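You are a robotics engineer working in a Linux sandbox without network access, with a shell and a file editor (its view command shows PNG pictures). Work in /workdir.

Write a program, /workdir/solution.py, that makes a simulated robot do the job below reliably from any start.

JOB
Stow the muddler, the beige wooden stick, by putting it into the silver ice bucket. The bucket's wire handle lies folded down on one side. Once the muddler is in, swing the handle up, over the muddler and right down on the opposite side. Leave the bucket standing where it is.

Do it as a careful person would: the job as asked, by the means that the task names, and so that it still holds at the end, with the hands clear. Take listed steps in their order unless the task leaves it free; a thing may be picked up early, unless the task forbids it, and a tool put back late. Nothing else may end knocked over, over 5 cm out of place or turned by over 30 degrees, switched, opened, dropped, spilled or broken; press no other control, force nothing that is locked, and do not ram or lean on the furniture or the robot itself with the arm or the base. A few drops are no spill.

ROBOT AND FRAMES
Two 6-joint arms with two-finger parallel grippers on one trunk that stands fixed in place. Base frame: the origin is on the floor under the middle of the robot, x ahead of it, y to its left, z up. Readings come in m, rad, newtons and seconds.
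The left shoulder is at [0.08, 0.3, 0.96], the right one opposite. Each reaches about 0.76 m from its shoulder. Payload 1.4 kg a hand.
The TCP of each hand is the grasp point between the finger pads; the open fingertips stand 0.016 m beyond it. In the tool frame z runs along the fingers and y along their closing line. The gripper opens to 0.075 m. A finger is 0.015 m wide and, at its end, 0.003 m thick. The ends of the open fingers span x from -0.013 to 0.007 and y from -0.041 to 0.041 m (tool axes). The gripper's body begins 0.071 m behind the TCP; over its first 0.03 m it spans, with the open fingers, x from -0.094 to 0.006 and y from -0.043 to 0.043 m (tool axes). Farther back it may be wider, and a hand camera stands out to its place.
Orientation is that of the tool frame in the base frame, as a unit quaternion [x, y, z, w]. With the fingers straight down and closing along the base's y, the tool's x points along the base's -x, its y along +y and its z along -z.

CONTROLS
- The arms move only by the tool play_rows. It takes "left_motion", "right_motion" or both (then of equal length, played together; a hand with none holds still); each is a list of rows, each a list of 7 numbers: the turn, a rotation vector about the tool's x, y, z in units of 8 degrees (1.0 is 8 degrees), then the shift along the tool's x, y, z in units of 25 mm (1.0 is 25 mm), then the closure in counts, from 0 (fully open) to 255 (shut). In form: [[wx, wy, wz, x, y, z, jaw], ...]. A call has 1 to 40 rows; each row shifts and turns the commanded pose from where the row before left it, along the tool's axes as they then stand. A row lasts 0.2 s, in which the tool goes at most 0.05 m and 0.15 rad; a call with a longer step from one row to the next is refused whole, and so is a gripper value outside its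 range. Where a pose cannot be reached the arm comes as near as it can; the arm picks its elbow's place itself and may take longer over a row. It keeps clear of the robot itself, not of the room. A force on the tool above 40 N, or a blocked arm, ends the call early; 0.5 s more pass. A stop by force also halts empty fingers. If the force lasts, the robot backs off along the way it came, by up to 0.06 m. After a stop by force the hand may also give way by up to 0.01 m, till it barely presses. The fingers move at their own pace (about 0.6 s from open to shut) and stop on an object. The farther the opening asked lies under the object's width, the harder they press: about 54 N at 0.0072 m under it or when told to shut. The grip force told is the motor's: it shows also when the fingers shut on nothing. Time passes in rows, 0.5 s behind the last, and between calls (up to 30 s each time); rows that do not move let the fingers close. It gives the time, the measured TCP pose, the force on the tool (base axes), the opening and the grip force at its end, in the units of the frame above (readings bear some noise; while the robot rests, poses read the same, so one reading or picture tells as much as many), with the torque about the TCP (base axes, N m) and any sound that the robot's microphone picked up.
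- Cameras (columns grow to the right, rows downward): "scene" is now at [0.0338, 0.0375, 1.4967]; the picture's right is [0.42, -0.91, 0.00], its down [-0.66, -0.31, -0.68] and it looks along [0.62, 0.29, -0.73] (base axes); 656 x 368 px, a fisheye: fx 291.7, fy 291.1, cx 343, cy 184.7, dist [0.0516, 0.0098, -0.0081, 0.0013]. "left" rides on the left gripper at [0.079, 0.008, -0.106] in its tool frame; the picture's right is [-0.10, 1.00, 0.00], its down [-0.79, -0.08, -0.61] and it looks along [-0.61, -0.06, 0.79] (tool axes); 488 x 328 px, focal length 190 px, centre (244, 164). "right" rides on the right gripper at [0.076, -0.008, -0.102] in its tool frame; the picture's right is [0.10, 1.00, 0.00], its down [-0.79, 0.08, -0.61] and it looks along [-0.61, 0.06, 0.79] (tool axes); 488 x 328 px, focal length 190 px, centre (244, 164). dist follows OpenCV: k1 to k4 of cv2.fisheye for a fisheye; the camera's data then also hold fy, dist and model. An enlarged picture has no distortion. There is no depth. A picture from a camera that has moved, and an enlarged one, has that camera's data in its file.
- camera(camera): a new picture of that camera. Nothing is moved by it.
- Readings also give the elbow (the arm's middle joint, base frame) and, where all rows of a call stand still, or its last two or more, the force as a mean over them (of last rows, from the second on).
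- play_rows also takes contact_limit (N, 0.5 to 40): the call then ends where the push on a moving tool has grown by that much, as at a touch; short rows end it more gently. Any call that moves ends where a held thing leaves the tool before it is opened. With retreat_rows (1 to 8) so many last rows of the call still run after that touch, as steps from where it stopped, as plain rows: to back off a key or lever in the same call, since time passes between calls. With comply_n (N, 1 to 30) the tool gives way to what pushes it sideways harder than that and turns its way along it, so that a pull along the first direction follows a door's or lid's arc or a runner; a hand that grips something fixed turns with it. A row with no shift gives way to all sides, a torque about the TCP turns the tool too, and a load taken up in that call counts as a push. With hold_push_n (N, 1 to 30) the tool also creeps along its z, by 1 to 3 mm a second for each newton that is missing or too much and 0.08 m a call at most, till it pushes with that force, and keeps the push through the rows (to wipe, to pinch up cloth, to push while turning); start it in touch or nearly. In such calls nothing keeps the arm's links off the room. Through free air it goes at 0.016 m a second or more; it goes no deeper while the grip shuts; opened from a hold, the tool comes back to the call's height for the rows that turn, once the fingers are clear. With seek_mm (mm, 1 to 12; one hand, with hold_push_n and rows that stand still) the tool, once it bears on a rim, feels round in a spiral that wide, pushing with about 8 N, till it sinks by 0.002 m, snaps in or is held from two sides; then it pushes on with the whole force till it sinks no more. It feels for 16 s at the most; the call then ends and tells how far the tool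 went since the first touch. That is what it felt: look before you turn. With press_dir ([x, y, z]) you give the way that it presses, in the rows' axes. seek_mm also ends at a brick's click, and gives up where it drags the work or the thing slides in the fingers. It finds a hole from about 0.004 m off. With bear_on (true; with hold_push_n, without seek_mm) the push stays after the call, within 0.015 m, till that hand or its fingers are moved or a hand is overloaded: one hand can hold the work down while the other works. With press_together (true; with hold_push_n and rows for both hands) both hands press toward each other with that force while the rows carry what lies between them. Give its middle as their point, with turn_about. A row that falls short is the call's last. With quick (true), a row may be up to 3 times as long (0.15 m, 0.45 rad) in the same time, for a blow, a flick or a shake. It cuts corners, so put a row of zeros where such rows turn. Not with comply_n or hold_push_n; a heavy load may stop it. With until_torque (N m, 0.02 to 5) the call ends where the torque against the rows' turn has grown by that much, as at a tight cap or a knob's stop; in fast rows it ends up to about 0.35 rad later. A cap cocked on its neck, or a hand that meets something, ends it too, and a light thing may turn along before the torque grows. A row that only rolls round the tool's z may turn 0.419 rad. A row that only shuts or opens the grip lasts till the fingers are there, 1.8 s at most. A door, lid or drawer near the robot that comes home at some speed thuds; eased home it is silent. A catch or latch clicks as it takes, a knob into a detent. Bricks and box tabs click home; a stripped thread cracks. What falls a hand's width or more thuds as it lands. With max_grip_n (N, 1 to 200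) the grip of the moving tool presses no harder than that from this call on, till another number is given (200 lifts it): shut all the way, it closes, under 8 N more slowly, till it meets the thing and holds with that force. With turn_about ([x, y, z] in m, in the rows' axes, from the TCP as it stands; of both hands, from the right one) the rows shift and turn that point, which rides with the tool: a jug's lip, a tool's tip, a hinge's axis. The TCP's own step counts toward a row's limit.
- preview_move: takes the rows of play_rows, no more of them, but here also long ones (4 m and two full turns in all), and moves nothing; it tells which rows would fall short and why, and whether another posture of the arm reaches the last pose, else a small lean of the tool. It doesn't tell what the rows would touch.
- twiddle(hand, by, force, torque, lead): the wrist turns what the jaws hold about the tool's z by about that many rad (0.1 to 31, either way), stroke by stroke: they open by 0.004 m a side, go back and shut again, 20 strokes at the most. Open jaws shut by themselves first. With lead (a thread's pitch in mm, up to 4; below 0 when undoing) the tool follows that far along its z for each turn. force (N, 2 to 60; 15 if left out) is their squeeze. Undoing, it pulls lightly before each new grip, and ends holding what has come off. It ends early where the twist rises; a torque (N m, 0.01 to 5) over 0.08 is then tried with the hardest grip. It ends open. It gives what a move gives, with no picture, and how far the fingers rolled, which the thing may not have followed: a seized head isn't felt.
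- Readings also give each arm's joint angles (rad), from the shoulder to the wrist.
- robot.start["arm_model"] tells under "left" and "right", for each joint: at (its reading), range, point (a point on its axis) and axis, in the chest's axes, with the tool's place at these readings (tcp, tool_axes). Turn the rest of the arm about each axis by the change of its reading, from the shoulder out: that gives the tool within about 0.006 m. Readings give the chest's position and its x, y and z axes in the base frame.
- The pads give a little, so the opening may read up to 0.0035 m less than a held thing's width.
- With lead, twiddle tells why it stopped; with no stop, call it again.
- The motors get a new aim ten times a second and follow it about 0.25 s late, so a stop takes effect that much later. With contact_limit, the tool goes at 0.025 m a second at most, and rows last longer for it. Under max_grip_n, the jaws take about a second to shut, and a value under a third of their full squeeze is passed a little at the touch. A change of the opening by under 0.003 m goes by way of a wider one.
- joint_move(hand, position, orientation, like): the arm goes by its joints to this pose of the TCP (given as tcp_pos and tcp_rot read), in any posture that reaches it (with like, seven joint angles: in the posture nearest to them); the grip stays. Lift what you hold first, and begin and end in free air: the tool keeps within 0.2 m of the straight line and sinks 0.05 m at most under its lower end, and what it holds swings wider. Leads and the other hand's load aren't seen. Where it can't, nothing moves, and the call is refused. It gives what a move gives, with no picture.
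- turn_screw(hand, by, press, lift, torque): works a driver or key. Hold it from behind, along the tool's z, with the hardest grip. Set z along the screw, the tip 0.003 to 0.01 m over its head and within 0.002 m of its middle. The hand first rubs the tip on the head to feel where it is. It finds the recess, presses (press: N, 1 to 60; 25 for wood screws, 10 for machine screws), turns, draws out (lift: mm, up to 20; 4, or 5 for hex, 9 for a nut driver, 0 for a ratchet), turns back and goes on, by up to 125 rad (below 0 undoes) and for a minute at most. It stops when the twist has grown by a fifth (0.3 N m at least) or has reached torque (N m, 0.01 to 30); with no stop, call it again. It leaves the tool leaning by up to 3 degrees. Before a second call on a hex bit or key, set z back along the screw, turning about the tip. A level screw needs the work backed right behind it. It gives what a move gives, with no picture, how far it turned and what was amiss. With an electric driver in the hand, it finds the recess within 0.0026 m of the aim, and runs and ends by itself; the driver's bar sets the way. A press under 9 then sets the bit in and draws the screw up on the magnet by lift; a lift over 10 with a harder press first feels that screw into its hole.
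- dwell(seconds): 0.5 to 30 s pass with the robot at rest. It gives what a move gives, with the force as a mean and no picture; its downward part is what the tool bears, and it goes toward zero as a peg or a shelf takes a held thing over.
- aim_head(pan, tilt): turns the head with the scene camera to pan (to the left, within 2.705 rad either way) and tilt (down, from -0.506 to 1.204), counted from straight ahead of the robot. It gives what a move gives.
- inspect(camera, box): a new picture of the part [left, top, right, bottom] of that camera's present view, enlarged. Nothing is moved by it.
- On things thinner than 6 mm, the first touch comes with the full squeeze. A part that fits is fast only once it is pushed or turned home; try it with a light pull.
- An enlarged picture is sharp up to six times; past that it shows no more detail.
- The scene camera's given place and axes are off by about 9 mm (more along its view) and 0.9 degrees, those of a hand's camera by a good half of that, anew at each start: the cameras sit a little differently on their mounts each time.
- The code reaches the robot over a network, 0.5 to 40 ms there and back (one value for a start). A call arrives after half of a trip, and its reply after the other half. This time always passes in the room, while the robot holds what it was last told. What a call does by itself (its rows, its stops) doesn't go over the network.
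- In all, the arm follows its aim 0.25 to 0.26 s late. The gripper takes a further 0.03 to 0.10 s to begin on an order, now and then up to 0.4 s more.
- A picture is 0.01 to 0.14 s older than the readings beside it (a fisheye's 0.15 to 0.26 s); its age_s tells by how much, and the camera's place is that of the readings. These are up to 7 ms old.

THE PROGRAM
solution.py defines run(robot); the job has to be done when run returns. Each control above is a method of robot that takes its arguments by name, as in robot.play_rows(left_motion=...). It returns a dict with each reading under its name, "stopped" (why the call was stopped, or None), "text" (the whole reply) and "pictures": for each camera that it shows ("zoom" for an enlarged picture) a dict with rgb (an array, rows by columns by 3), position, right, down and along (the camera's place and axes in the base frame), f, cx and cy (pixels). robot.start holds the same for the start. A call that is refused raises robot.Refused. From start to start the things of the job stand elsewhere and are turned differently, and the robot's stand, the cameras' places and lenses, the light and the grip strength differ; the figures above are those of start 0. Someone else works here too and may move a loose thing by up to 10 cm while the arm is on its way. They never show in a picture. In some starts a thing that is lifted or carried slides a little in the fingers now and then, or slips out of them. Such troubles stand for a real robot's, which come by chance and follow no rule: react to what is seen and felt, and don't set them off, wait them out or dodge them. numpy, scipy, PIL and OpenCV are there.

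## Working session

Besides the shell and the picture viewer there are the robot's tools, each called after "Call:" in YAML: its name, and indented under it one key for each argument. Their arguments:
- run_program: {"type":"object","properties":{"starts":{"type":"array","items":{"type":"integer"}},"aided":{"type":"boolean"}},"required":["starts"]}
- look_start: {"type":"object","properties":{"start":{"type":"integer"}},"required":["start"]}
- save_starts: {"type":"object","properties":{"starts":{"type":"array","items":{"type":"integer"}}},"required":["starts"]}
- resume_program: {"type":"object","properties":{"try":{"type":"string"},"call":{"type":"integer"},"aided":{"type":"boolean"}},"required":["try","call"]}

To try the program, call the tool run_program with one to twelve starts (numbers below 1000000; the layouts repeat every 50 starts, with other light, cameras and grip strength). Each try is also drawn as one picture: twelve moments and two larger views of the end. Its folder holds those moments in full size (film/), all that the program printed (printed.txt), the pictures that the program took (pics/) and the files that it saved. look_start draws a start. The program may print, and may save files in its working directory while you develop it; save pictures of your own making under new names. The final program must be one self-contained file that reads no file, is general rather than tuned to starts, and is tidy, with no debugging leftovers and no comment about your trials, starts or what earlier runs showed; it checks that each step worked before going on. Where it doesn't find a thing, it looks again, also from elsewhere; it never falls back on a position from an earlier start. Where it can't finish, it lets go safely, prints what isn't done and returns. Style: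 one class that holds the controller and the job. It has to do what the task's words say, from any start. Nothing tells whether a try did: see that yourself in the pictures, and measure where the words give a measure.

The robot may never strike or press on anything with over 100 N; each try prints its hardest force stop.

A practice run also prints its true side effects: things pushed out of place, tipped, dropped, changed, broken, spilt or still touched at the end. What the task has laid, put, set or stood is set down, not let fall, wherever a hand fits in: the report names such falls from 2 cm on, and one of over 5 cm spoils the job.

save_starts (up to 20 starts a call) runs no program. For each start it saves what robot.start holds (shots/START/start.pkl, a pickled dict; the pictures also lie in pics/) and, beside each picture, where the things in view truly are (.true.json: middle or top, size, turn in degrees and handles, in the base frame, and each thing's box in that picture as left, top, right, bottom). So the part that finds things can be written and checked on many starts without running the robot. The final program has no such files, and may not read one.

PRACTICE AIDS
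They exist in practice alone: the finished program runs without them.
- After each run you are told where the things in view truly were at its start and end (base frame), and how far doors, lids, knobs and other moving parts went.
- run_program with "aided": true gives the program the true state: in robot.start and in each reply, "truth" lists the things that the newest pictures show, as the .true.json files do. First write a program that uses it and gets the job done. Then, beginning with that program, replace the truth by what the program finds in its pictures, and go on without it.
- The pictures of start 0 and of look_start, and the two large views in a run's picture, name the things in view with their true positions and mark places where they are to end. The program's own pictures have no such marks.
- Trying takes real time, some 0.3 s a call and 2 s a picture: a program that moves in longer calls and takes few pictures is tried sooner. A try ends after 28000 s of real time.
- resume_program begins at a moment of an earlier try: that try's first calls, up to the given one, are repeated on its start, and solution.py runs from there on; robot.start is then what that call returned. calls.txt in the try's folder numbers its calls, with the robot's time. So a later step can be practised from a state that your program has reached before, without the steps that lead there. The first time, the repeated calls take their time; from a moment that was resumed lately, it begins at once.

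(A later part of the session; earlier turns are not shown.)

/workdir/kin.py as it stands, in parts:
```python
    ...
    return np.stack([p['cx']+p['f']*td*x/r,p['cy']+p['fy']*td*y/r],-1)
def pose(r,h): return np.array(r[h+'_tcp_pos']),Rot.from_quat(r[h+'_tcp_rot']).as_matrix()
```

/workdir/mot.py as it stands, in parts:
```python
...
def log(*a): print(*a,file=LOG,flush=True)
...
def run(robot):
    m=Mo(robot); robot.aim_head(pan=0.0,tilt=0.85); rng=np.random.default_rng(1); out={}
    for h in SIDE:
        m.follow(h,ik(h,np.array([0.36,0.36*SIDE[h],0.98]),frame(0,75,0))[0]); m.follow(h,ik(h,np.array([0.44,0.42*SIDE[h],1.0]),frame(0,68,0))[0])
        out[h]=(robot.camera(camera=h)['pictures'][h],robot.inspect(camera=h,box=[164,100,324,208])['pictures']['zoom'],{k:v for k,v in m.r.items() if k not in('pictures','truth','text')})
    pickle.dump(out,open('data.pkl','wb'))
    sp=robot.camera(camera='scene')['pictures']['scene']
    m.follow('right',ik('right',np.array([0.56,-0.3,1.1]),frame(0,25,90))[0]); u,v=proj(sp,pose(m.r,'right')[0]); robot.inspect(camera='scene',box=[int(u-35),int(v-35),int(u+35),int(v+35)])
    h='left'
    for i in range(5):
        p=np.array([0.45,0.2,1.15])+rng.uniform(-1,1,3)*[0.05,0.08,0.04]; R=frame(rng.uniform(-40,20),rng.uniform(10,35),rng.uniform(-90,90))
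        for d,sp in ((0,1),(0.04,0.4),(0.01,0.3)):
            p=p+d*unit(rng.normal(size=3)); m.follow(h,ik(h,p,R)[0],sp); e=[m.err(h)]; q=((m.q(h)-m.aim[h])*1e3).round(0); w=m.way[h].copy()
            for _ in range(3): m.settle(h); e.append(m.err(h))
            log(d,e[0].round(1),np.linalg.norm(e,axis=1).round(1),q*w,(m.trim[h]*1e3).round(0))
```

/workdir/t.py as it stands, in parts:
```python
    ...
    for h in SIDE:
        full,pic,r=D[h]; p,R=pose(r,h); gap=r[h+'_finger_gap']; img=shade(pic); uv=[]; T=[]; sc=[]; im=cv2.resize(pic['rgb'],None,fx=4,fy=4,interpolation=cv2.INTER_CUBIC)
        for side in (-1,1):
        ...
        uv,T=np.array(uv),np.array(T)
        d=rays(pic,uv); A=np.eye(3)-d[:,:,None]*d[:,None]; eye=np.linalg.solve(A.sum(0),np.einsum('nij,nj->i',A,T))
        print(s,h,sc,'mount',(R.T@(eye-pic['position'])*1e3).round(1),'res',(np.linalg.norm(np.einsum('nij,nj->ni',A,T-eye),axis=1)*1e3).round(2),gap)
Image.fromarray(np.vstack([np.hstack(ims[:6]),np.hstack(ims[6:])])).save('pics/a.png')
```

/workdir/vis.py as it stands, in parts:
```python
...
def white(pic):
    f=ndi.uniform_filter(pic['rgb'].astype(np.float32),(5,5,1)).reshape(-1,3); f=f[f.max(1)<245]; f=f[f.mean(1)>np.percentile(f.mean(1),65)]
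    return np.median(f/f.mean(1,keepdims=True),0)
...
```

```bash
mkdir -p /workdir/src; cd /workdir/src; cat > a_head.py <<'E'
"""Stows the muddler in the ice bucket, then swings the bucket's wire handle over to the other side.

The right hand lifts the muddler and passes it to the left, which holds it by one end and leans it
into the bucket. A fingertip then raises the handle, and a light pinch carries it over and down.
"""
import cv2
import numpy as np
from scipy import ndimage
from scipy.spatial.transform import Rotation

UP = np.array([0.0, 0.0, 1.0])
SIDE = {"left": 1, "right": -1}
OTHER = {"left": "right", "right": "left"}

# The arm: link lengths, joint ranges, and how far friction makes each joint trail its command.
UPPER, FORE, WRIST, HAND, OFFSET, BEND = 0.264, 0.2523, 0.074, 0.1663, 0.044, np.radians(13.76)
LOW = np.array([-2.5, -1.536, BEND + 0.25, -1.536, -1.536, -2.059])
HIGH = np.array([2.5, 2.059, 3.054, 1.536, 1.536, 2.059])
LAG = np.array([0.004, 0.007, 0.007, 0.008, 0.006, 0.005])
BIAS_SPREAD = np.array([0.012, 0.012, 0.012, 0.035, 0.025, 0.05])

# The gripper, in tool axes. FINGER_END is the outline of a finger's end, y counted from its pad.
OPEN, TIP = 0.075, 0.016
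LENS = np.array([0.079, 0.0, -0.106])
FINGER_END = np.array([[0.006, 0, TIP], [0.006, 0.0028, TIP], [-0.005, 0, TIP],
                       [-0.045, 0, -0.025], [0.007, 0, -0.025], [0.007, 0.0125, -0.025]])
FINGER_ROOT = np.array([[-0.045, 0, -0.025], [0.007, 0, -0.025], [0.007, 0.014, -0.025],
                        [0.007, 0.025, -0.045], [0.007, 0.025, -0.085], [0.007, 0, -0.085],
                        [-0.094, 0, -0.06]])

# The things. Heights of the bucket's parts count from the handle's hinge.
COUNTER, HINGE = 0.82, 0.99
RIM_RADIUS, RIM_TOP, BASE_RADIUS, BASE, WALL_SLOPE = 0.092, 0.0195, 0.0797, -0.168, 0.05
WIRE_RADIUS, FOLDED, ICE_TOP = 0.101, np.radians(93), 0.848
LENGTH = 0.205
PROFILE = np.array([[0, 0.013], [0.002, 0.0141], [0.011, 0.014], [0.036, 0.0102],
                    [0.112, 0.0085], [0.195, 0.0113], [LENGTH, 0.007]])


# ------------------------------------------------------------------------------------ geometry

def dot(a, b):
    return np.sum(a * b, axis=-1)


def norm(v):
    return np.linalg.norm(v, axis=-1)


def unit(v):
    return v / (norm(v)[..., None] + 1e-12)


def level(azimuth):
    """The level unit vector of an azimuth."""
    return np.stack([np.cos(azimuth), np.sin(azimuth), np.zeros(np.shape(azimuth))], -1)


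def turned(a, b, angle):
    """Vector a turned by an angle toward b, which is square to it."""
    return a * np.cos(angle)[..., None] + b * np.sin(angle)[..., None]


def axes_from(x, z):
    return np.stack([x, np.cross(z, x), z], -1)


def pointing(yaw, pitch, roll):
    """Tool axes by pitch below level; at roll 0 the hand camera is underneath."""
    z, x = turned(level(yaw), -UP, pitch), turned(-UP, -level(yaw), pitch)
    return axes_from(turned(x, np.cross(z, x), roll), z)


def around(axis, spin):
    """Axes whose z is the given one, spun about it from the lie in which x is nearest to down."""
    x = unit(axis * axis[..., 2:] - UP)
    return axes_from(turned(x, np.cross(axis, x), spin), axis)


def held_as(slant):
    """Tool axes, in the axes of a stick that points that far from the fingers toward the camera."""
    zero = np.zeros(np.shape(slant))
    return axes_from(np.stack([np.cos(slant), zero, np.sin(slant)], -1),
                     np.stack([-np.sin(slant), zero, np.cos(slant)], -1))


def combinations(*ranges):
    return [values.ravel() for values in np.meshgrid(*ranges, indexing="ij")]


def degrees(first, last, step):
    return np.radians(np.arange(first, last + 0.1, step))


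def carried(position, axes, points):
    """Points given in tool axes, in the base frame, for one pose or many."""
    return position[..., None, :] + points @ np.swapaxes(axes, -1, -2)


def forward(hand, joints):
    """TCP, tool axes and the places of elbow and wrist joints."""
    base, shoulder, elbow, pitch, yaw, roll = np.moveaxis(joints, -1, 0)
    ahead, total = level(base), shoulder + elbow + pitch
    at_elbow = [0.06, 0.3 * SIDE[hand], 0.96] + 0.02 * ahead + UPPER * turned(UP, ahead, shoulder)
    at_pitch = at_elbow + FORE * turned(UP, ahead, shoulder + elbow - BEND)
    at_yaw = at_pitch + WRIST * turned(UP, ahead, total)
    z, x = turned(turned(UP, ahead, total), np.cross(UP, ahead), yaw), turned(ahead, -UP, total)
    x = turned(x, np.cross(z, x), roll)
    return at_yaw + HAND * z + OFFSET * x, axes_from(x, z), (at_elbow, at_pitch, at_yaw)


def inverse(hand, position, axes):
    """Joints for a pose; out of reach, the elbow comes out straighter than its range allows."""
    x, z = axes[..., 0], axes[..., 2]
    wrist = position - HAND * z - OFFSET * x - [0.06, 0.3 * SIDE[hand], 0.96]
    base = np.arctan2(wrist[..., 1], wrist[..., 0])
    ahead = level(base)
    yaw = np.arcsin(np.clip(dot(z, np.cross(UP, ahead)), -1, 1))
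    total = (np.arctan2(dot(z, ahead), z[..., 2]) + np.pi / 2) % (2 * np.pi) - np.pi / 2
    out, up = dot(wrist, ahead) - 0.02 - WRIST * np.sin(total), wrist[..., 2] - WRIST * np.cos(total)
    bend = np.arccos(np.clip((out**2 + up**2 - UPPER**2 - FORE**2) / (2 * UPPER * FORE), -1, 1))
    shoulder = np.arctan2(out, up) - np.arctan2(FORE * np.sin(bend), UPPER + FORE * np.cos(bend))
    unrolled = turned(ahead, -UP, total)
    roll = np.arctan2(dot(np.cross(unrolled, x), z), dot(unrolled, x))
    return np.stack(np.broadcast_arrays(base, shoulder, bend + BEND, total - shoulder - bend - BEND,
                                        yaw, roll), -1)


def hand_points(gap):
    """Points that outline a hand with its camera, in tool axes; the first four are the fingertips."""
    points = [(x, side * (gap / 2 + 0.002), TIP) for x in (-0.005, 0.006) for side in (-1, 1)]
    for z, flank, thickness in ((0.004, -0.016, 0.006), (-0.012, -0.032, 0.009), (-0.033, -0.055, 0.018),
                                (-0.05, -0.08, 0.024), (-0.07, -0.094, 0.024)):
        points += [(x, side * (gap / 2 + thickness), z) for side in (-1, 1)
                   for x in np.linspace(flank, 0.007, int(-flank / 0.025) + 2)]
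    points += [(x, y, z) for x in (-0.094, -0.06, -0.027, 0.007) for y in (-0.044, 0, 0.044)
               for z in (-0.072, -0.1)]
    points += [(x - OFFSET, y, z) for x, y, _ in 0.03 * level(degrees(0, 300, 60)) for z in (-0.13, -0.17)]
    points += [(x, 0, -0.113) for x in (0.02, 0.04, 0.06)]
    points += [(0.086 + x, y, z - 0.115) for x, z, _ in 0.016 * level(degrees(0, 270, 90))
               for y in (-0.018, 0.018)]
    return np.array(points)


def stick_points(stick):
    middle, axis = stick
    return middle + np.linspace(-0.095, 0.095, 11)[:, None] * axis


def nearest(points, others):
    """The distance from each point to the nearest of the others."""
    squares = dot(points, points)[..., None] - 2 * points @ np.swapaxes(others, -1, -2)
    return np.sqrt(np.maximum((squares + dot(others, others)[..., None, :]).min(-1), 0))


def wire_points(side, tilt, along):
    """Points of the handle from the hinge's middle, and its direction there; tilt 0 is upright."""
    hinge, apex = np.cross(UP, level(side)), turned(UP, level(side), tilt)
    return WIRE_RADIUS * turned(apex, hinge, along), turned(hinge, -apex, along)


# -------------------------------------------------------------------------------------- vision

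def project(picture, points):
    x, y, z = (dot(points - picture["position"], picture[name]) for name in ("right", "down", "along"))
    scale = 1 / np.maximum(z, 1e-3)
    if "dist" in picture:
        off_axis = np.hypot(x, y) + 1e-9
        angle = np.arctan2(off_axis, z)
        scale = angle * np.polyval([*picture["dist"][::-1], 1], angle**2) / off_axis
    return np.stack([picture["cx"] + picture["f"] * x * scale,
                     picture["cy"] + picture.get("fy", picture["f"]) * y * scale], -1)


def rays(picture, pixels):
    x = (pixels[:, :1] - picture["cx"]) / picture["f"]
    y = (pixels[:, 1:] - picture["cy"]) / picture.get("fy", picture["f"])
    z = 1.0
    if "dist" in picture:
        angle = bent = np.hypot(x, y) + 1e-9
        for _ in range(8):
            angle = bent / np.polyval([*picture["dist"][::-1], 1], angle**2)
        z = bent / np.tan(angle)
    return unit(x * picture["right"] + y * picture["down"] + z * picture["along"])


def sample(image, pixels):
    return ndimage.map_coordinates(image, [pixels[..., 1] - 0.5, pixels[..., 0] - 0.5], order=1, cval=np.nan)


def brightness(picture):
    """Log brightness, blank where the camera's own gripper is in the way."""
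    grey = picture["rgb"].astype(np.float32).mean(-1)
    image = np.log(ndimage.gaussian_filter(grey, 0.6) + 0.25 * np.percentile(grey, 90) + 1)
    return np.where(picture.get("gripper", False), np.nan, image)


def white_point(picture):
    """The camera's colour cast, from a picture that is mostly counter."""
    colours = ndimage.uniform_filter(picture["rgb"].astype(np.float32), (5, 5, 1)).reshape(-1, 3)
    colours = colours[colours.max(1) < 245]
    colours = colours[colours.mean(1) >= np.percentile(colours.mean(1), 65)]
    return np.median(colours / colours.mean(1, keepdims=True), 0)


def best_offsets(response, steps, width):
    """For each row the place and height of its highest peak, nearer ones preferred."""
    response = np.nan_to_num(response)
    at = np.clip((response * np.exp(-0.5 * (steps / width)**2)).argmax(1), 1, len(steps) - 2)
    before, peak, after = (response[np.arange(len(at)), at + k] for k in (-1, 0, 1))
    fine = np.clip(0.5 * (after - before) / np.maximum(2 * peak - before - after, 1e-6), -1, 1)
    return steps[at] + fine * (steps[1] - steps[0]), np.where((before > 0) & (after > 0), peak, 0)


def fingertip_shift(picture, position, axes, gap):
    """How far the hand camera is from its given place, judged by the fingertips; None if unclear."""
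    image, corner = brightness(picture), np.array([30, 16])
    tips, pixels = [], []
    for side in (-1, 1):
        finger = carried(position, axes, (FINGER_END + [0, gap / 2, 0]) * [1, side, 1])
        outline = project(picture, finger)
        outline = np.round((outline - outline[0] + corner - 0.5) * 16).astype(np.int32)
        pattern = cv2.fillConvexPoly(np.full((64, 60), 255, np.uint8), cv2.convexHull(outline), 0, cv2.LINE_AA, 4)
        match = cv2.matchTemplate(image.astype(np.float32), pattern.astype(np.float32), cv2.TM_CCOEFF_NORMED)
        _, likeness, _, at = cv2.minMaxLoc(match)
        if likeness < 0.8:
            return None
        tips.append(finger[0])
        pixels.append(at + corner)
    sight = rays(picture, np.array(pixels, float))
    across = np.eye(3) - sight[:, :, None] * sight[:, None]
    lens = np.linalg.solve(across.sum(0), np.einsum("nij,nj->i", across, tips))
    miss = norm(np.einsum("nij,nj->ni", across, tips - lens)).max()
    shift = (lens - picture["position"]) @ axes
    return shift if miss < 0.002 and norm(shift) < 0.025 else None


def rim_outline(eye, count):
    """The rim's points and their normals, which lead from the dark inside to the bright outside."""
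    out = level(np.arange(count) * 2 * np.pi / count)
    points = RIM_RADIUS * out + RIM_TOP * UP
    return points, unit(np.cross(points - eye, np.cross(UP, out)))


def wall_outline(eye):
    """Points and normals of the wall's two sides and of the base's near edge."""
    cone = BASE_RADIUS + WALL_SLOPE * (eye[2] - BASE)
    if norm(eye[:2]) < cone + 0.03:
        return np.zeros((0, 3)), np.zeros((0, 3))
    facing, half = np.arctan2(eye[1], eye[0]), np.arccos(cone / norm(eye[:2]))
    side, rise = combinations([-1, 1], np.linspace(0.01, 0.13, 14))
    out, near = level(facing + side * half), level(facing + np.linspace(-0.85, 0.85, 20) * half)
    wall = out * (BASE_RADIUS + WALL_SLOPE * rise)[:, None] + UP * (BASE + rise)[:, None]
    base = near * BASE_RADIUS + UP * BASE
    return np.vstack([wall, base]), np.vstack([out, unit(np.cross(base - eye, np.cross(UP, near)))])


def behind_bucket(eye, points):
    way = points + np.linspace(0.003, 0.2, 50)[:, None, None] * unit(eye - points)
    height = way[..., 2]
    return ((height < RIM_TOP + 0.002) & (norm(way[..., :2]) < np.where(height > 0.006, 0.096, 0.089))).any(0)


def likeliest_bucket(picture, centres):
    """Of many places for the hinge's middle, the one whose rim shows the most contrast."""
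    image = brightness(picture)
    points, normals = rim_outline(picture["position"] - centres.mean(0), 48)
    inside, outside = (sample(image, project(picture, centres[:, None] + points + way * normals))
                       for way in (-0.004, 0.004))
    return centres[np.clip(np.nan_to_num(outside - inside), -0.3, 0.45).mean(1).argmax()]


def fit_bucket(picture, expected, spread, start, side=None):
    """Fits rim, wall and folded handle to the picture's edges.

    Gives the shift and turn from the expected place, their covariance and the rim's share that fits.
    """
    image, change, prior = brightness(picture), np.r_[start - expected, 0, 0, 0], np.linalg.inv(spread)
    coarse = 6 if picture["f"] < 400 else 12
    for width in np.r_[np.geomspace(coarse, 1.5, 6), 1.5, 1.5]:
        centre, tilt = expected + change[:3], Rotation.from_rotvec(change[3:]).as_matrix()
        eye = (picture["position"] - centre) @ tilt
        parts = [rim_outline(eye, 120), wall_outline(eye)]
        if side is not None:
            wire, direction = wire_points(side, FOLDED, degrees(-78, 78, 3))
            shown = ~behind_bucket(eye, wire)
            parts.append((wire[shown], unit(np.cross(wire - eye, direction))[shown]))
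        kind = np.concatenate([np.full(len(part[0]), k) for k, part in enumerate(parts)])
        points, normals = (np.vstack(column) @ tilt.T for column in zip(*parts))
        pixel = norm(centre + points - picture["position"]) / picture["f"]
        steps = np.arange(-round(2 * width + 7), round(2 * width + 7) + 0.1, 0.5)
        across = (centre + points)[:, None] + normals[:, None] * (pixel[:, None] * steps)[..., None]
        cuts = sample(image, project(picture, across))
        response = np.roll(cuts, -2, 1) - np.roll(cuts, 2, 1)
        response[kind == 1] = 3 * np.abs(response[kind == 1])
        for i in np.flatnonzero(kind == 2):
            half = round(0.004 / pixel[i] + 2)
            core = ndimage.uniform_filter1d(np.nan_to_num(cuts[i], nan=9), half | 1)
            response[i] = np.minimum(np.roll(cuts[i], half), np.roll(cuts[i], -half)) - core
        response[:, np.abs(steps) > 2 * width] = 0
        offsets, strength = best_offsets(response, steps, width)
        trust = np.clip(strength / 0.25, 0, 1) * np.where(kind == 0, 1, 0.6)
        slopes, step = np.hstack([normals, np.cross(points, normals)]) / pixel[:, None], np.zeros(6)
        for _ in range(4):
            weights = trust / (1 + ((offsets - slopes @ step) / (0.45 * width))**2) / 3
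            information = slopes.T @ (slopes * weights[:, None]) + prior
            step = np.linalg.solve(information, slopes.T @ (weights * offsets) - prior @ change)
        change += step
    shown = (kind == 0) & np.isfinite(cuts[:, len(steps) // 2])
    fitting = shown & (trust > 0.15) & (np.abs(offsets - slopes @ step) < 1.2)
    return change, np.linalg.inv(information), fitting.sum() / max(shown.sum(), 50)


def wire_evidence(picture, centre, tilt):
    """For every second degree around the bucket: 1 where folded wire shows, -1 where none does."""
    out = level(degrees(0, 358, 2))
    eye, points = (picture["position"] - centre) @ tilt, WIRE_RADIUS * out - 0.003 * UP
    normals = unit(np.cross(points - eye, np.cross(UP, out)))
    across = points[:, None] + normals[:, None] * np.linspace(-0.004, 0.004, 17)[:, None]
    cuts = sample(brightness(picture), project(picture, centre + across @ tilt.T))
    roughness = np.abs(cuts[:, :-4] + cuts[:, 4:] - 2 * cuts[:, 2:-2]).mean(1)
    return np.where(behind_bucket(eye, points), 0, np.nan_to_num(np.clip(roughness / 0.06 - 1, -1, 1)))


def wood_patches(picture):
    """Numbered patches of the colour of wood, and an image of how warm each pixel's colour is."""
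    colours = ndimage.gaussian_filter(picture["rgb"] / picture["white"], (0.7, 0.7, 0))
    red, green, blue = np.moveaxis(colours, -1, 0)
    hue = (green - blue) / np.maximum(red - blue, 1)
    wood = ((red - blue) / (red + 12) > 0.3) & (hue > 0.3) & (hue < 0.8)
    return ndimage.label(ndimage.binary_opening(wood))[0], red - blue


def patch_outline(patch, warmth):
    """The edge of the patches to a fraction of a pixel."""
    found = [np.zeros((0, 2))]
    for contour in cv2.findContours(patch.astype(np.uint8), cv2.RETR_EXTERNAL, cv2.CHAIN_APPROX_NONE)[0]:
        edge = ndimage.gaussian_filter1d(contour[:, 0] + 0.5, 1.5, axis=0, mode="wrap")
        normals = unit(np.roll(edge, -1, 0) - np.roll(edge, 1, 0))[:, ::-1] * [-1, 1]
        steps = np.arange(-4, 4.1, 0.5)
        cuts = sample(warmth, edge[:, None] + normals[:, None] * steps[:, None])
        offsets, strength = best_offsets(cuts[:, :-2] - cuts[:, 2:], steps[1:-1], 3)
        found.append((edge + normals * offsets[:, None])[strength > 0])
    return np.vstack(found)


def misses(eye, sight, middle, axis):
    """The angle by which each ray passes the muddler's surface; below 0 where it goes through."""
    offset = eye - middle + axis * LENGTH / 2
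    along, toward = (sight @ axis)[:, None], (sight @ offset)[:, None]

    def distance(depth):
        station = offset @ axis + depth * along
        radius = np.sqrt(np.maximum(offset @ offset + 2 * depth * toward + depth**2 - station**2, 0))
        return np.maximum(radius - np.interp(station, *PROFILE.T), np.maximum(-station, station - LENGTH))

    span = norm(stick_points((middle, axis)) - eye)
    depths, step = np.linspace(span.min() - 0.03, span.max() + 0.03, 60, retstep=True)
    depth = depths[distance(depths).argmin(1)]
    return distance(depth[:, None] + np.linspace(-step, step, 15)).min(1) / depth


def fit_stick(picture, stick, spread, reach):
    """Fits the muddler (middle, axis from head to tail) to the wood within reach of that guess.

    spread is the guess's uncertainty in place, heading and slope. Gives it with the share that fits.
    """
    labels, warmth = wood_patches(picture)
    near, guess = np.zeros(labels.shape, np.uint8), stick_points(stick)
    for pixel, depth in zip(project(picture, guess), norm(guess - picture["position"])):
        cv2.circle(near, tuple(np.clip(pixel, -9999, 9999).astype(int)), int(picture["f"] * reach / depth), 1, -1)
    sizes, overlaps = np.bincount(labels.ravel()), np.bincount(labels.ravel(), near.ravel())
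    overlaps[0] = 0
    wanted = (overlaps > max(30, 0.04 * overlaps.max())) & (overlaps > 0.3 * sizes)
    edge = patch_outline(wanted[labels], warmth)
    blocked = np.zeros(labels.shape) + picture.get("gripper", 0)
    blocked[:3] = blocked[-3:] = blocked[:, :3] = blocked[:, -3:] = 1
    edge = edge[sample(blocked, edge) == 0]
    if len(edge) < 40:
        return stick, 0.0
    sight = rays(picture, edge[::max(1, len(edge) // 150)])
    sideways = unit(np.cross(stick[1], UP + [0.01, 0.02, 0]))
    upward = np.cross(sideways, stick[1])

    def placed(change):
        return stick[0] + change[:3], unit(stick[1] + change[3] * sideways + change[4] * upward)

    def errors(change):
        return misses(picture["position"], sight, *placed(change)) * picture["f"]

    change, prior = np.zeros(5), 1 / np.array([spread[0]] * 3 + list(spread[1:]))**2
    for width in np.r_[np.geomspace(0.1 * picture["f"], 1.2, 14), 1, 1]:
        error = errors(change)
        slopes = np.stack([(errors(change + h) - error) / h.sum() for h in np.diag([3e-4] * 3 + [3e-3] * 2)], 1)
        weights = 1 / ((1 + (error / width)**2) * max(0.3 * width, 2))**2
        change -= np.linalg.solve(slopes.T @ (slopes * weights[:, None]) + np.diag(prior),
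                                  slopes.T @ (weights * error) + prior * change)
    return placed(change), float(np.mean(np.abs(errors(change)) < 1))


def lying_sticks(picture):
    """Long narrow patches of wood, taken to lie on the counter, the likeliest first."""
    labels, found = wood_patches(picture)[0], []
    for number in np.flatnonzero(np.bincount(labels.ravel()) > 40)[1:]:
        sight = rays(picture, np.argwhere(labels == number)[:, ::-1] + 0.5)
        if sight[:, 2].max() > -0.2:
            continue
        points = picture["position"] + sight * (COUNTER + 0.013 - picture["position"][2]) / sight[:, 2:]
        axes = np.linalg.svd(points - points.mean(0), full_matrices=False)[2]
        length, width, _ = np.ptp(points @ axes.T, axis=0)
        if 0.09 < length < 0.28 and width < 0.05 and norm(points.mean(0)[:2]) < 1.1:
            found.append((abs(length - LENGTH), (points.mean(0), axes[0])))
    return [stick for _, stick in sorted(found, key=lambda entry: entry[0])]
E
cat > b_ctl.py <<'E'


class MuddlerJob:
    """Controls the two arms and does the job."""

    def __init__(self, robot):
        self.robot, self.reading = robot, robot.start
        self.sent, self.aim, self.lead = {}, {}, {}
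        for hand in SIDE:
            self.rebase(hand)
        self.gap = {hand: OPEN for hand in SIDE}
        self.held = {}                                  # hand: the muddler in its tool axes
        self.lens_shift = {hand: np.zeros(3) for hand in SIDE}
        self.white = {}
        # What is learnt from looks at the bucket: each arm's joint reading errors, and the bucket's place.
        self.state = np.zeros(14)
        self.spread = np.diag(np.r_[BIAS_SPREAD, BIAS_SPREAD, 1, 1]**2)
        self.bias = {"left": self.state[:6], "right": self.state[6:12]}
        self.looked_from = {}
        self.side = None                                # azimuth at which the handle lies folded
        self.stowed = None                              # the muddler in the bucket
        self.random = np.random.default_rng(0)

    # ---------------------------------------------------------------------------------- state

    @property
    def bucket(self):
        """The middle of the handle's hinge."""
        return np.r_[self.state[12:], HINGE]

    def read_pose(self, hand):
        turn = Rotation.from_quat(self.reading[hand + "_tcp_rot"])
        return np.array(self.reading[hand + "_tcp_pos"]), turn.as_matrix()

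    def joints(self, hand):
        return inverse(hand, *self.read_pose(hand)) + self.bias[hand]

    def pose(self, hand):
        return forward(hand, self.joints(hand))[:2]

    def holding(self, hand):
        return 0.011 < self.reading[hand + "_finger_gap"] < 0.034

    def held_stick(self, hand):
        (position, axes), (middle, axis) = self.pose(hand), self.held[hand]
        return position + axes @ middle, axes @ axis

    def note_hold(self, hand, stick):
        position, axes = self.pose(hand)
        self.held[hand] = (stick[0] - position) @ axes, stick[1] @ axes

    # ---------------------------------------------------------------------- reach and clearance

    def margin(self, hand, joints):
        """How far the joints are from the ends of their ranges."""
        joints = joints - self.bias[hand]
        return np.minimum(joints - LOW, HIGH - joints).min(-1)

    def off_bucket(self, points):
        """Distance from the bucket's wall, outside or inside, and from the ring its handle lies in."""
        radius, height = norm((points - self.bucket)[..., :2]), points[..., 2] - HINGE
        up = np.clip(height, BASE, RIM_TOP - 0.003)
        wall = np.hypot(radius - BASE_RADIUS - WALL_SLOPE * (up - BASE), height - up) - 0.004
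        return np.minimum(wall, np.hypot(radius - WIRE_RADIUS + 0.004, height + 0.002) - 0.006)

    def off_things(self, points):
        """Distance from the bucket, the muddler in it, the trunk and the glassware along the back."""
        distance = np.minimum(self.off_bucket(points), np.maximum(0.765 - points[..., 0], points[..., 2] - 0.92))
        if self.stowed is not None:
            distance = np.minimum(distance, nearest(points, stick_points(self.stowed)) - 0.015)
        return np.minimum(distance, points[..., 0] - 0.16)

    def body(self, hand, joints, gap):
        """Points of the hand, the forearm and what is held, and the thickness around each."""
        position, axes, (elbow, pitch, yaw) = forward(hand, joints)
        local = hand_points(gap)
        thickness = np.clip((TIP - local[:, 2]) * 0.1, 0, 0.008)
        if hand in self.held:
            local, thickness = np.vstack([local, stick_points(self.held[hand])]), np.r_[thickness, [0.014] * 11]
        arm = np.stack([yaw] + [pitch + (elbow - pitch) * share for share in (0, 0.2, 0.4)], -2)
        return np.concatenate([carried(position, axes, local), arm], -2), np.r_[thickness, [0.045] * 4]

    def room(self, hand, joints):
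        """Clearance of a travelling arm from everything, the counter and the other arm included."""
        points, thickness = self.body(hand, joints, self.reading[hand + "_finger_gap"])
        other = OTHER[hand]
        others, bulk = self.body(other, self.joints(other), self.reading[other + "_finger_gap"])
        distance = np.minimum(self.off_things(points), points[..., 2] - COUNTER)
        for group in (bulk < 0.02, bulk >= 0.02):
            distance = np.minimum(distance, nearest(points, others[group]) - bulk[group].max())
        return (distance - thickness).min(-1)

    # --------------------------------------------------------------------------------- motion

    def rebase(self, hand):
        """Takes the measured pose for the commanded one, as the robot does after a stop."""
        self.sent[hand] = self.read_pose(hand)
        self.aim[hand], self.lead[hand] = inverse(hand, *self.sent[hand]), np.zeros(6)

    def play(self, hand, rows, **options):
        self.reading = self.robot.play_rows(**{hand + "_motion": rows}, **options)
        stopped = self.reading["stopped"]
        if stopped or "out of reach" in self.reading["text"]:
            self.rebase(hand)
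        for holder in list(self.held):
            if not self.holding(holder):
                del self.held[holder]
                raise RuntimeError("the muddler slipped out of the fingers")
        if stopped:
            raise RuntimeError(f"the {hand} arm was stopped: {stopped}")

    def grip(self, hand, gap, force=200):
        self.gap[hand] = gap
        self.play(hand, [[0.0] * 6 + [255 * (1 - gap / OPEN)]] * (6 if gap == 0 else 2), max_grip_n=force)

    def follow(self, hand, path, speed=1.0, gaps=None):
        """Goes smoothly through a list of joints, leading each joint by what its friction holds back."""
        path = np.vstack([self.aim[hand], np.clip(path - self.bias[hand], LOW, HIGH)])
        gaps = np.full(len(path), self.gap[hand]) if gaps is None else np.r_[self.gap[hand], gaps]
        position, axes, _ = forward(hand, path)
        turn = Rotation.from_matrix(np.swapaxes(axes[:-1], 1, 2) @ axes[1:]).magnitude()
        swing = np.abs(np.diff(path, axis=0)).max(1)
        times = np.max([norm(np.diff(position, axis=0)) / 0.15, turn / 0.45, swing / 0.45], 0)
        times = np.r_[0, np.cumsum(times + 1e-6)] / speed
        share = np.linspace(0, 1, int(1.5 * times[-1] / 0.2) + 4)[1:]
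        moments = share**2 * (3 - 2 * share) * times[-1]
        steps = np.stack([np.interp(moments, times, column) for column in (*path.T, gaps)], 1)
        rows, anchor = [], path[0].copy()
        for *joints, gap in steps:
            moved = np.abs(joints - anchor) > 0.0015
            self.lead[hand] = np.where(moved, np.sign(joints - anchor) * LAG, self.lead[hand])
            anchor = np.where(moved, joints, anchor)
            if abs(gap - self.gap[hand]) >= 0.004:
                self.gap[hand] = float(gap)
            (old, old_axes), new = self.sent[hand], forward(hand, joints + self.lead[hand])[:2]
            turn = Rotation.from_matrix(old_axes.T @ new[1]).as_rotvec() / np.radians(8)
            rows.append([*turn.tolist(), *((new[0] - old) @ old_axes / 0.025).tolist(),
                         255 * (1 - self.gap[hand] / OPEN)])
            self.sent[hand] = new
        self.aim[hand] = path[-1]
        for first in range(0, len(rows), 40):
            self.play(hand, rows[first:first + 40])
            if "out of reach" in self.reading["text"]:
                raise RuntimeError(f"the {hand} arm fell short")

    def line(self, hand, start, end):
        """Joints along the straight way between two poses."""
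        share = np.linspace(0, 1, 13)[1:, None]
        turn = Rotation.from_matrix(start[1].T @ end[1]).as_rotvec()
        axes = start[1] @ Rotation.from_rotvec(share * turn).as_matrix()
        return inverse(hand, start[0] + share * (end[0] - start[0]), axes)

    def slide(self, hand, position, axes=None, speed=0.4, gap=None):
        """Moves the tool in a straight line, changing the opening on the way if one is given."""
        start = forward(hand, self.aim[hand] + self.bias[hand])[:2]
        path = self.line(hand, start, (position, start[1] if axes is None else axes))
        if self.margin(hand, path).min() < -0.1:
            raise RuntimeError(f"the {hand} arm cannot reach")
        self.follow(hand, path, speed, None if gap is None else np.linspace(self.gap[hand], gap, 13)[1:])

    def travel(self, hand, goal, speed=1.0):
        """Goes to the goal joints on a curve that keeps clear of things, a load over the counter."""
        start, share = self.aim[hand] + self.bias[hand], np.linspace(0, 1, 25)[:, None]
        straight, bend, scatter = start + share * (goal - start), np.zeros((2, 6)), 0.5
        bulges = np.hstack([share * (1 - share)**2, share**2 * (1 - share)]) * 6.75
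        needed = min(0.008, self.room(hand, np.array([start, goal])).min() - 0.003)
        for turn in range(14):
            trials = bend + self.random.normal(0, scatter, (40, 2, 6)) * np.linspace(0, 1, 40)[:, None, None]
            paths = straight + bulges @ (trials if turn else trials[:1])
            room, margin = self.room(hand, paths), self.margin(hand, paths)
            cost = norm(np.diff(paths, axis=1)).sum(1) + (np.maximum(0.03 - room, 0)**2).sum(1) * 1000
            cost += np.maximum(0.05 - margin, 0).sum(1) * 10
            if hand in self.held:
                position, axes, _ = forward(hand, paths)
                cost += np.maximum(0.56 - (position + axes @ self.held[hand][0])[..., 0], 0).sum(1) * 2
            best = cost.argmin()
            bend, scatter = trials[best], max(scatter * 0.8, 0.12)
            clear = room[best].min() >= needed and margin[best, 1:-1].min() > -0.02
            if clear and (turn >= 6 or turn == 0 and room[0].min() > 0.03 and hand not in self.held):
                return self.follow(hand, paths[best, 1:], speed)
        raise RuntimeError(f"no free way for the {hand} arm")

    def park(self, hand, further=0.0):
        """Goes where the arm hides nothing of the work and its fingertips show against the counter."""
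        axes = pointing(np.array(0.0), np.radians(70), np.array(0.0))
        self.travel(hand, inverse(hand, np.array([0.44, (0.43 + further) * SIDE[hand], 1.0]), axes))

    # --------------------------------------------------------------------------------- seeing

    def look(self, camera, box=None):
        """A picture, or an enlarged part; a hand's comes with its true place and a mask of the gripper."""
        if box is None:
            picture = dict(self.robot.camera(camera=camera)["pictures"][camera])
        else:
            picture = dict(self.robot.inspect(camera=camera, box=[int(edge) for edge in box])["pictures"]["zoom"])
        if camera not in self.white:
            self.white[camera] = white_point(picture)
        picture["white"] = self.white[camera]
        if camera in SIDE:
            (read, read_axes), (position, axes) = self.read_pose(camera), self.pose(camera)
            picture["position"] = position + axes @ ((picture["position"] - read) @ read_axes + self.lens_shift[camera])
            for name in ("right", "down", "along"):
                picture[name] = axes @ (picture[name] @ read_axes)
            mask, pad = np.zeros(picture["rgb"].shape[:2], np.uint8), [0, self.reading[camera + "_finger_gap"] / 2, 0]
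            palm = np.array([[0.007, y, z] for y in (0, 0.05) for z in (-0.056, -0.085)] + [[-0.094, 0, -0.06]])
            for part in (FINGER_END + pad, FINGER_ROOT + pad, palm):
                for side in (-1, 1):
                    outline = project(picture, carried(position, axes, part * [1, side, 1]))
                    cv2.fillConvexPoly(mask, cv2.convexHull(np.round(outline).astype(np.int32)), 1)
            picture["gripper"] = ndimage.binary_dilation(mask, iterations=3)
        return picture

    def look_closer(self, overview, point, radius):
        """An enlarged scene picture around a point."""
        pixel, size = project(overview, point), overview["rgb"].shape[1::-1]
        half = radius * overview["f"] / norm(point - overview["position"])
        return self.look("scene", [*np.maximum(pixel - half, 0), *np.minimum(pixel + half, size)])

    def overviews(self):
        """Scene pictures, each with the head turned another way."""
        for pan, tilt in ((0.0, 0.85), (-0.4, 0.8), (0.4, 0.8), (0.0, 1.1)):
            self.reading = self.robot.aim_head(pan=pan, tilt=tilt)
            yield self.look("scene")

    def calibrate_lens(self, hand):
        """Finds where the hand camera sits by looking at its own fingertips."""
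        for further in (0.0, -0.06, 0.05):
            self.park(hand, further)
            self.look(hand)
            picture = self.look(hand, [164, 100, 324, 208])
            del picture["gripper"]
            shift = fingertip_shift(picture, *self.pose(hand), self.reading[hand + "_finger_gap"])
            if shift is not None:
                self.lens_shift[hand] = shift
                return

    def find_bucket(self):
        """Finds the bucket with the head camera; gives the handle's side and how well the wire shows there."""
        x, y = combinations(np.arange(0.4, 0.82, 0.006), np.arange(-0.3, 0.42, 0.006))
        for overview in self.overviews():
            centre = likeliest_bucket(overview, np.stack([x, y, np.full(len(x), HINGE)], 1))
            picture = self.look_closer(overview, centre - 0.05 * UP, 0.165)
            change, _, share = fit_bucket(picture, centre, np.diag([0.015**2] * 6), centre)
            if share < 0.5:
                continue
            centre = centre + change[:3]
            if norm(centre[:2] - self.state[12:]) > 0.035:
                self.state[12:] = centre[:2]
                self.loosen_bucket(0.015)
            evidence = wire_evidence(picture, centre, Rotation.from_rotvec(change[3:]).as_matrix())
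            azimuths = degrees(0, 358, 2)
            inside = np.clip(np.cos(azimuths[:, None] - azimuths) * 15 + 0.5, -1, 1)
            agreement = inside @ evidence / np.abs(evidence).sum()
            best = agreement > agreement.max() - 0.01
            return np.angle(np.exp(1j * azimuths[best]).sum()), agreement.max()
        raise RuntimeError("the ice bucket is not to be seen")

    def loosen_bucket(self, by):
        """Allows for the bucket having moved."""
        self.spread[12:, 12:] = np.minimum(self.spread[12:, 12:], 0.02**2) + by**2 * np.eye(2)

    def sight_bucket(self, hand):
        """Looks at the bucket with a hand camera and corrects its place and that arm's joint errors."""
        picture, joints, own = self.look(hand), self.joints(hand), slice(0, 6) if hand == "left" else slice(6, 12)
        travelled = np.abs(joints - self.looked_from.get(hand, joints))
        self.spread[own, own] += np.diag(0.001**2 + 0.005**2 * travelled)
        position, axes, _ = forward(hand, joints)
        moved, moved_axes, _ = forward(hand, joints + 1e-5 * np.eye(6))
        turns = Rotation.from_matrix(moved_axes @ axes.T).as_rotvec()
        effect = np.zeros((6, 14))
        effect[:, own] = -np.hstack([moved - position + np.cross(turns, self.bucket - position), turns]).T / 1e-5
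        effect[:2, 12:] = np.eye(2)
        for width, step, depth in ((0.036, 0.004, 0.028), (0.13, 0.005, 0.01)):
            offsets = combinations(*(np.arange(-extent, extent + 1e-6, step) for extent in (width, width, depth)))
            start = likeliest_bucket(picture, self.bucket + np.stack(offsets, 1))
            spread = effect @ self.spread @ effect.T + np.diag([0.001**2] * 3 + [0.007**2] * 3)
            if norm((start - self.bucket)[:2]) > 0.015 + 3 * np.sqrt(spread[0, 0] + spread[1, 1]):
                self.loosen_bucket(0.05)
                spread = effect @ self.spread @ effect.T + np.diag([0.001**2] * 3 + [0.007**2] * 3)
            change, left, share = fit_bucket(picture, self.bucket, spread, start, self.side)
            if share > 0.55:
                gain = self.spread @ effect.T @ np.linalg.inv(spread)
                self.state += gain @ change
                self.spread -= gain @ (spread - left) @ gain.T
                self.looked_from[hand] = joints
                return True
        return False

    def survey(self, hand, looks):
        """Looks at the bucket from above in postures that differ as much as they can."""
        joints = self.random.uniform([-1, -0.8, 0.6, -1.3, -1.2, -1.8], [1, 1.3, 2.5, 1.4, 1.2, 1.8], (60000, 6))
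        position, axes, _ = forward(hand, joints)
        sight = self.bucket - position - axes @ LENS
        local = np.einsum("nji,nj->ni", axes, unit(sight))
        good = (local[:, 2] > 0.95) & (local[:, 0] < -0.12) & (np.abs(norm(sight) - 0.29) < 0.04)
        good &= (np.abs(unit(sight)[:, 2] + 0.65) < 0.15) & (position[:, 2] > 1.08)
        joints = joints[good][self.room(hand, joints[good]) > 0.04]
        done = [self.joints(hand)]
        for _ in range(min(looks + 2, len(joints))):
            apart = nearest(joints, np.array(done))
            goal = joints[apart.argmin() if len(done) == 1 else np.abs(apart - 1.5).argmin()]
            self.travel(hand, goal)
            done.append(goal)
            looks -= self.sight_bucket(hand)
            if looks == 0:
                return
        raise RuntimeError(f"the {hand} hand's camera does not find the bucket")

    def find_muddler(self):
        """The muddler on the counter, by the head camera; None if it isn't there."""
        for overview in self.overviews():
            for middle, axis in lying_sticks(overview)[:2]:
                if norm((middle - self.bucket)[:2]) < 0.06:
                    continue
                picture = self.look_closer(overview, middle, 0.16)
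                fits = [fit_stick(picture, (middle, way * axis), (0.012, 0.2, 0.03), 0.03) for way in (1, -1)]
                (middle, axis), share = max(fits, key=lambda fit: fit[1])
                if share > 0.5:
                    return np.r_[middle[:2], COUNTER + 0.013], unit(axis * [1, 1, 0])
        return None

    def sight_stick(self, hand, stick, spread, reach):
        """The muddler as a hand camera sees it, if it is near the guess; else None."""
        stick, share = fit_stick(self.look(hand), stick, spread, reach)
        return stick if share > 0.5 else None

    def check_hold(self, hand):
        """Sees how the muddler now lies in the fingers."""
        stick = self.sight_stick(hand, self.held_stick(hand), (0.006, 0.12, 0.12), 0.035)
        if stick is not None:
            self.note_hold(hand, stick)
E
```

```text
(no output)
```

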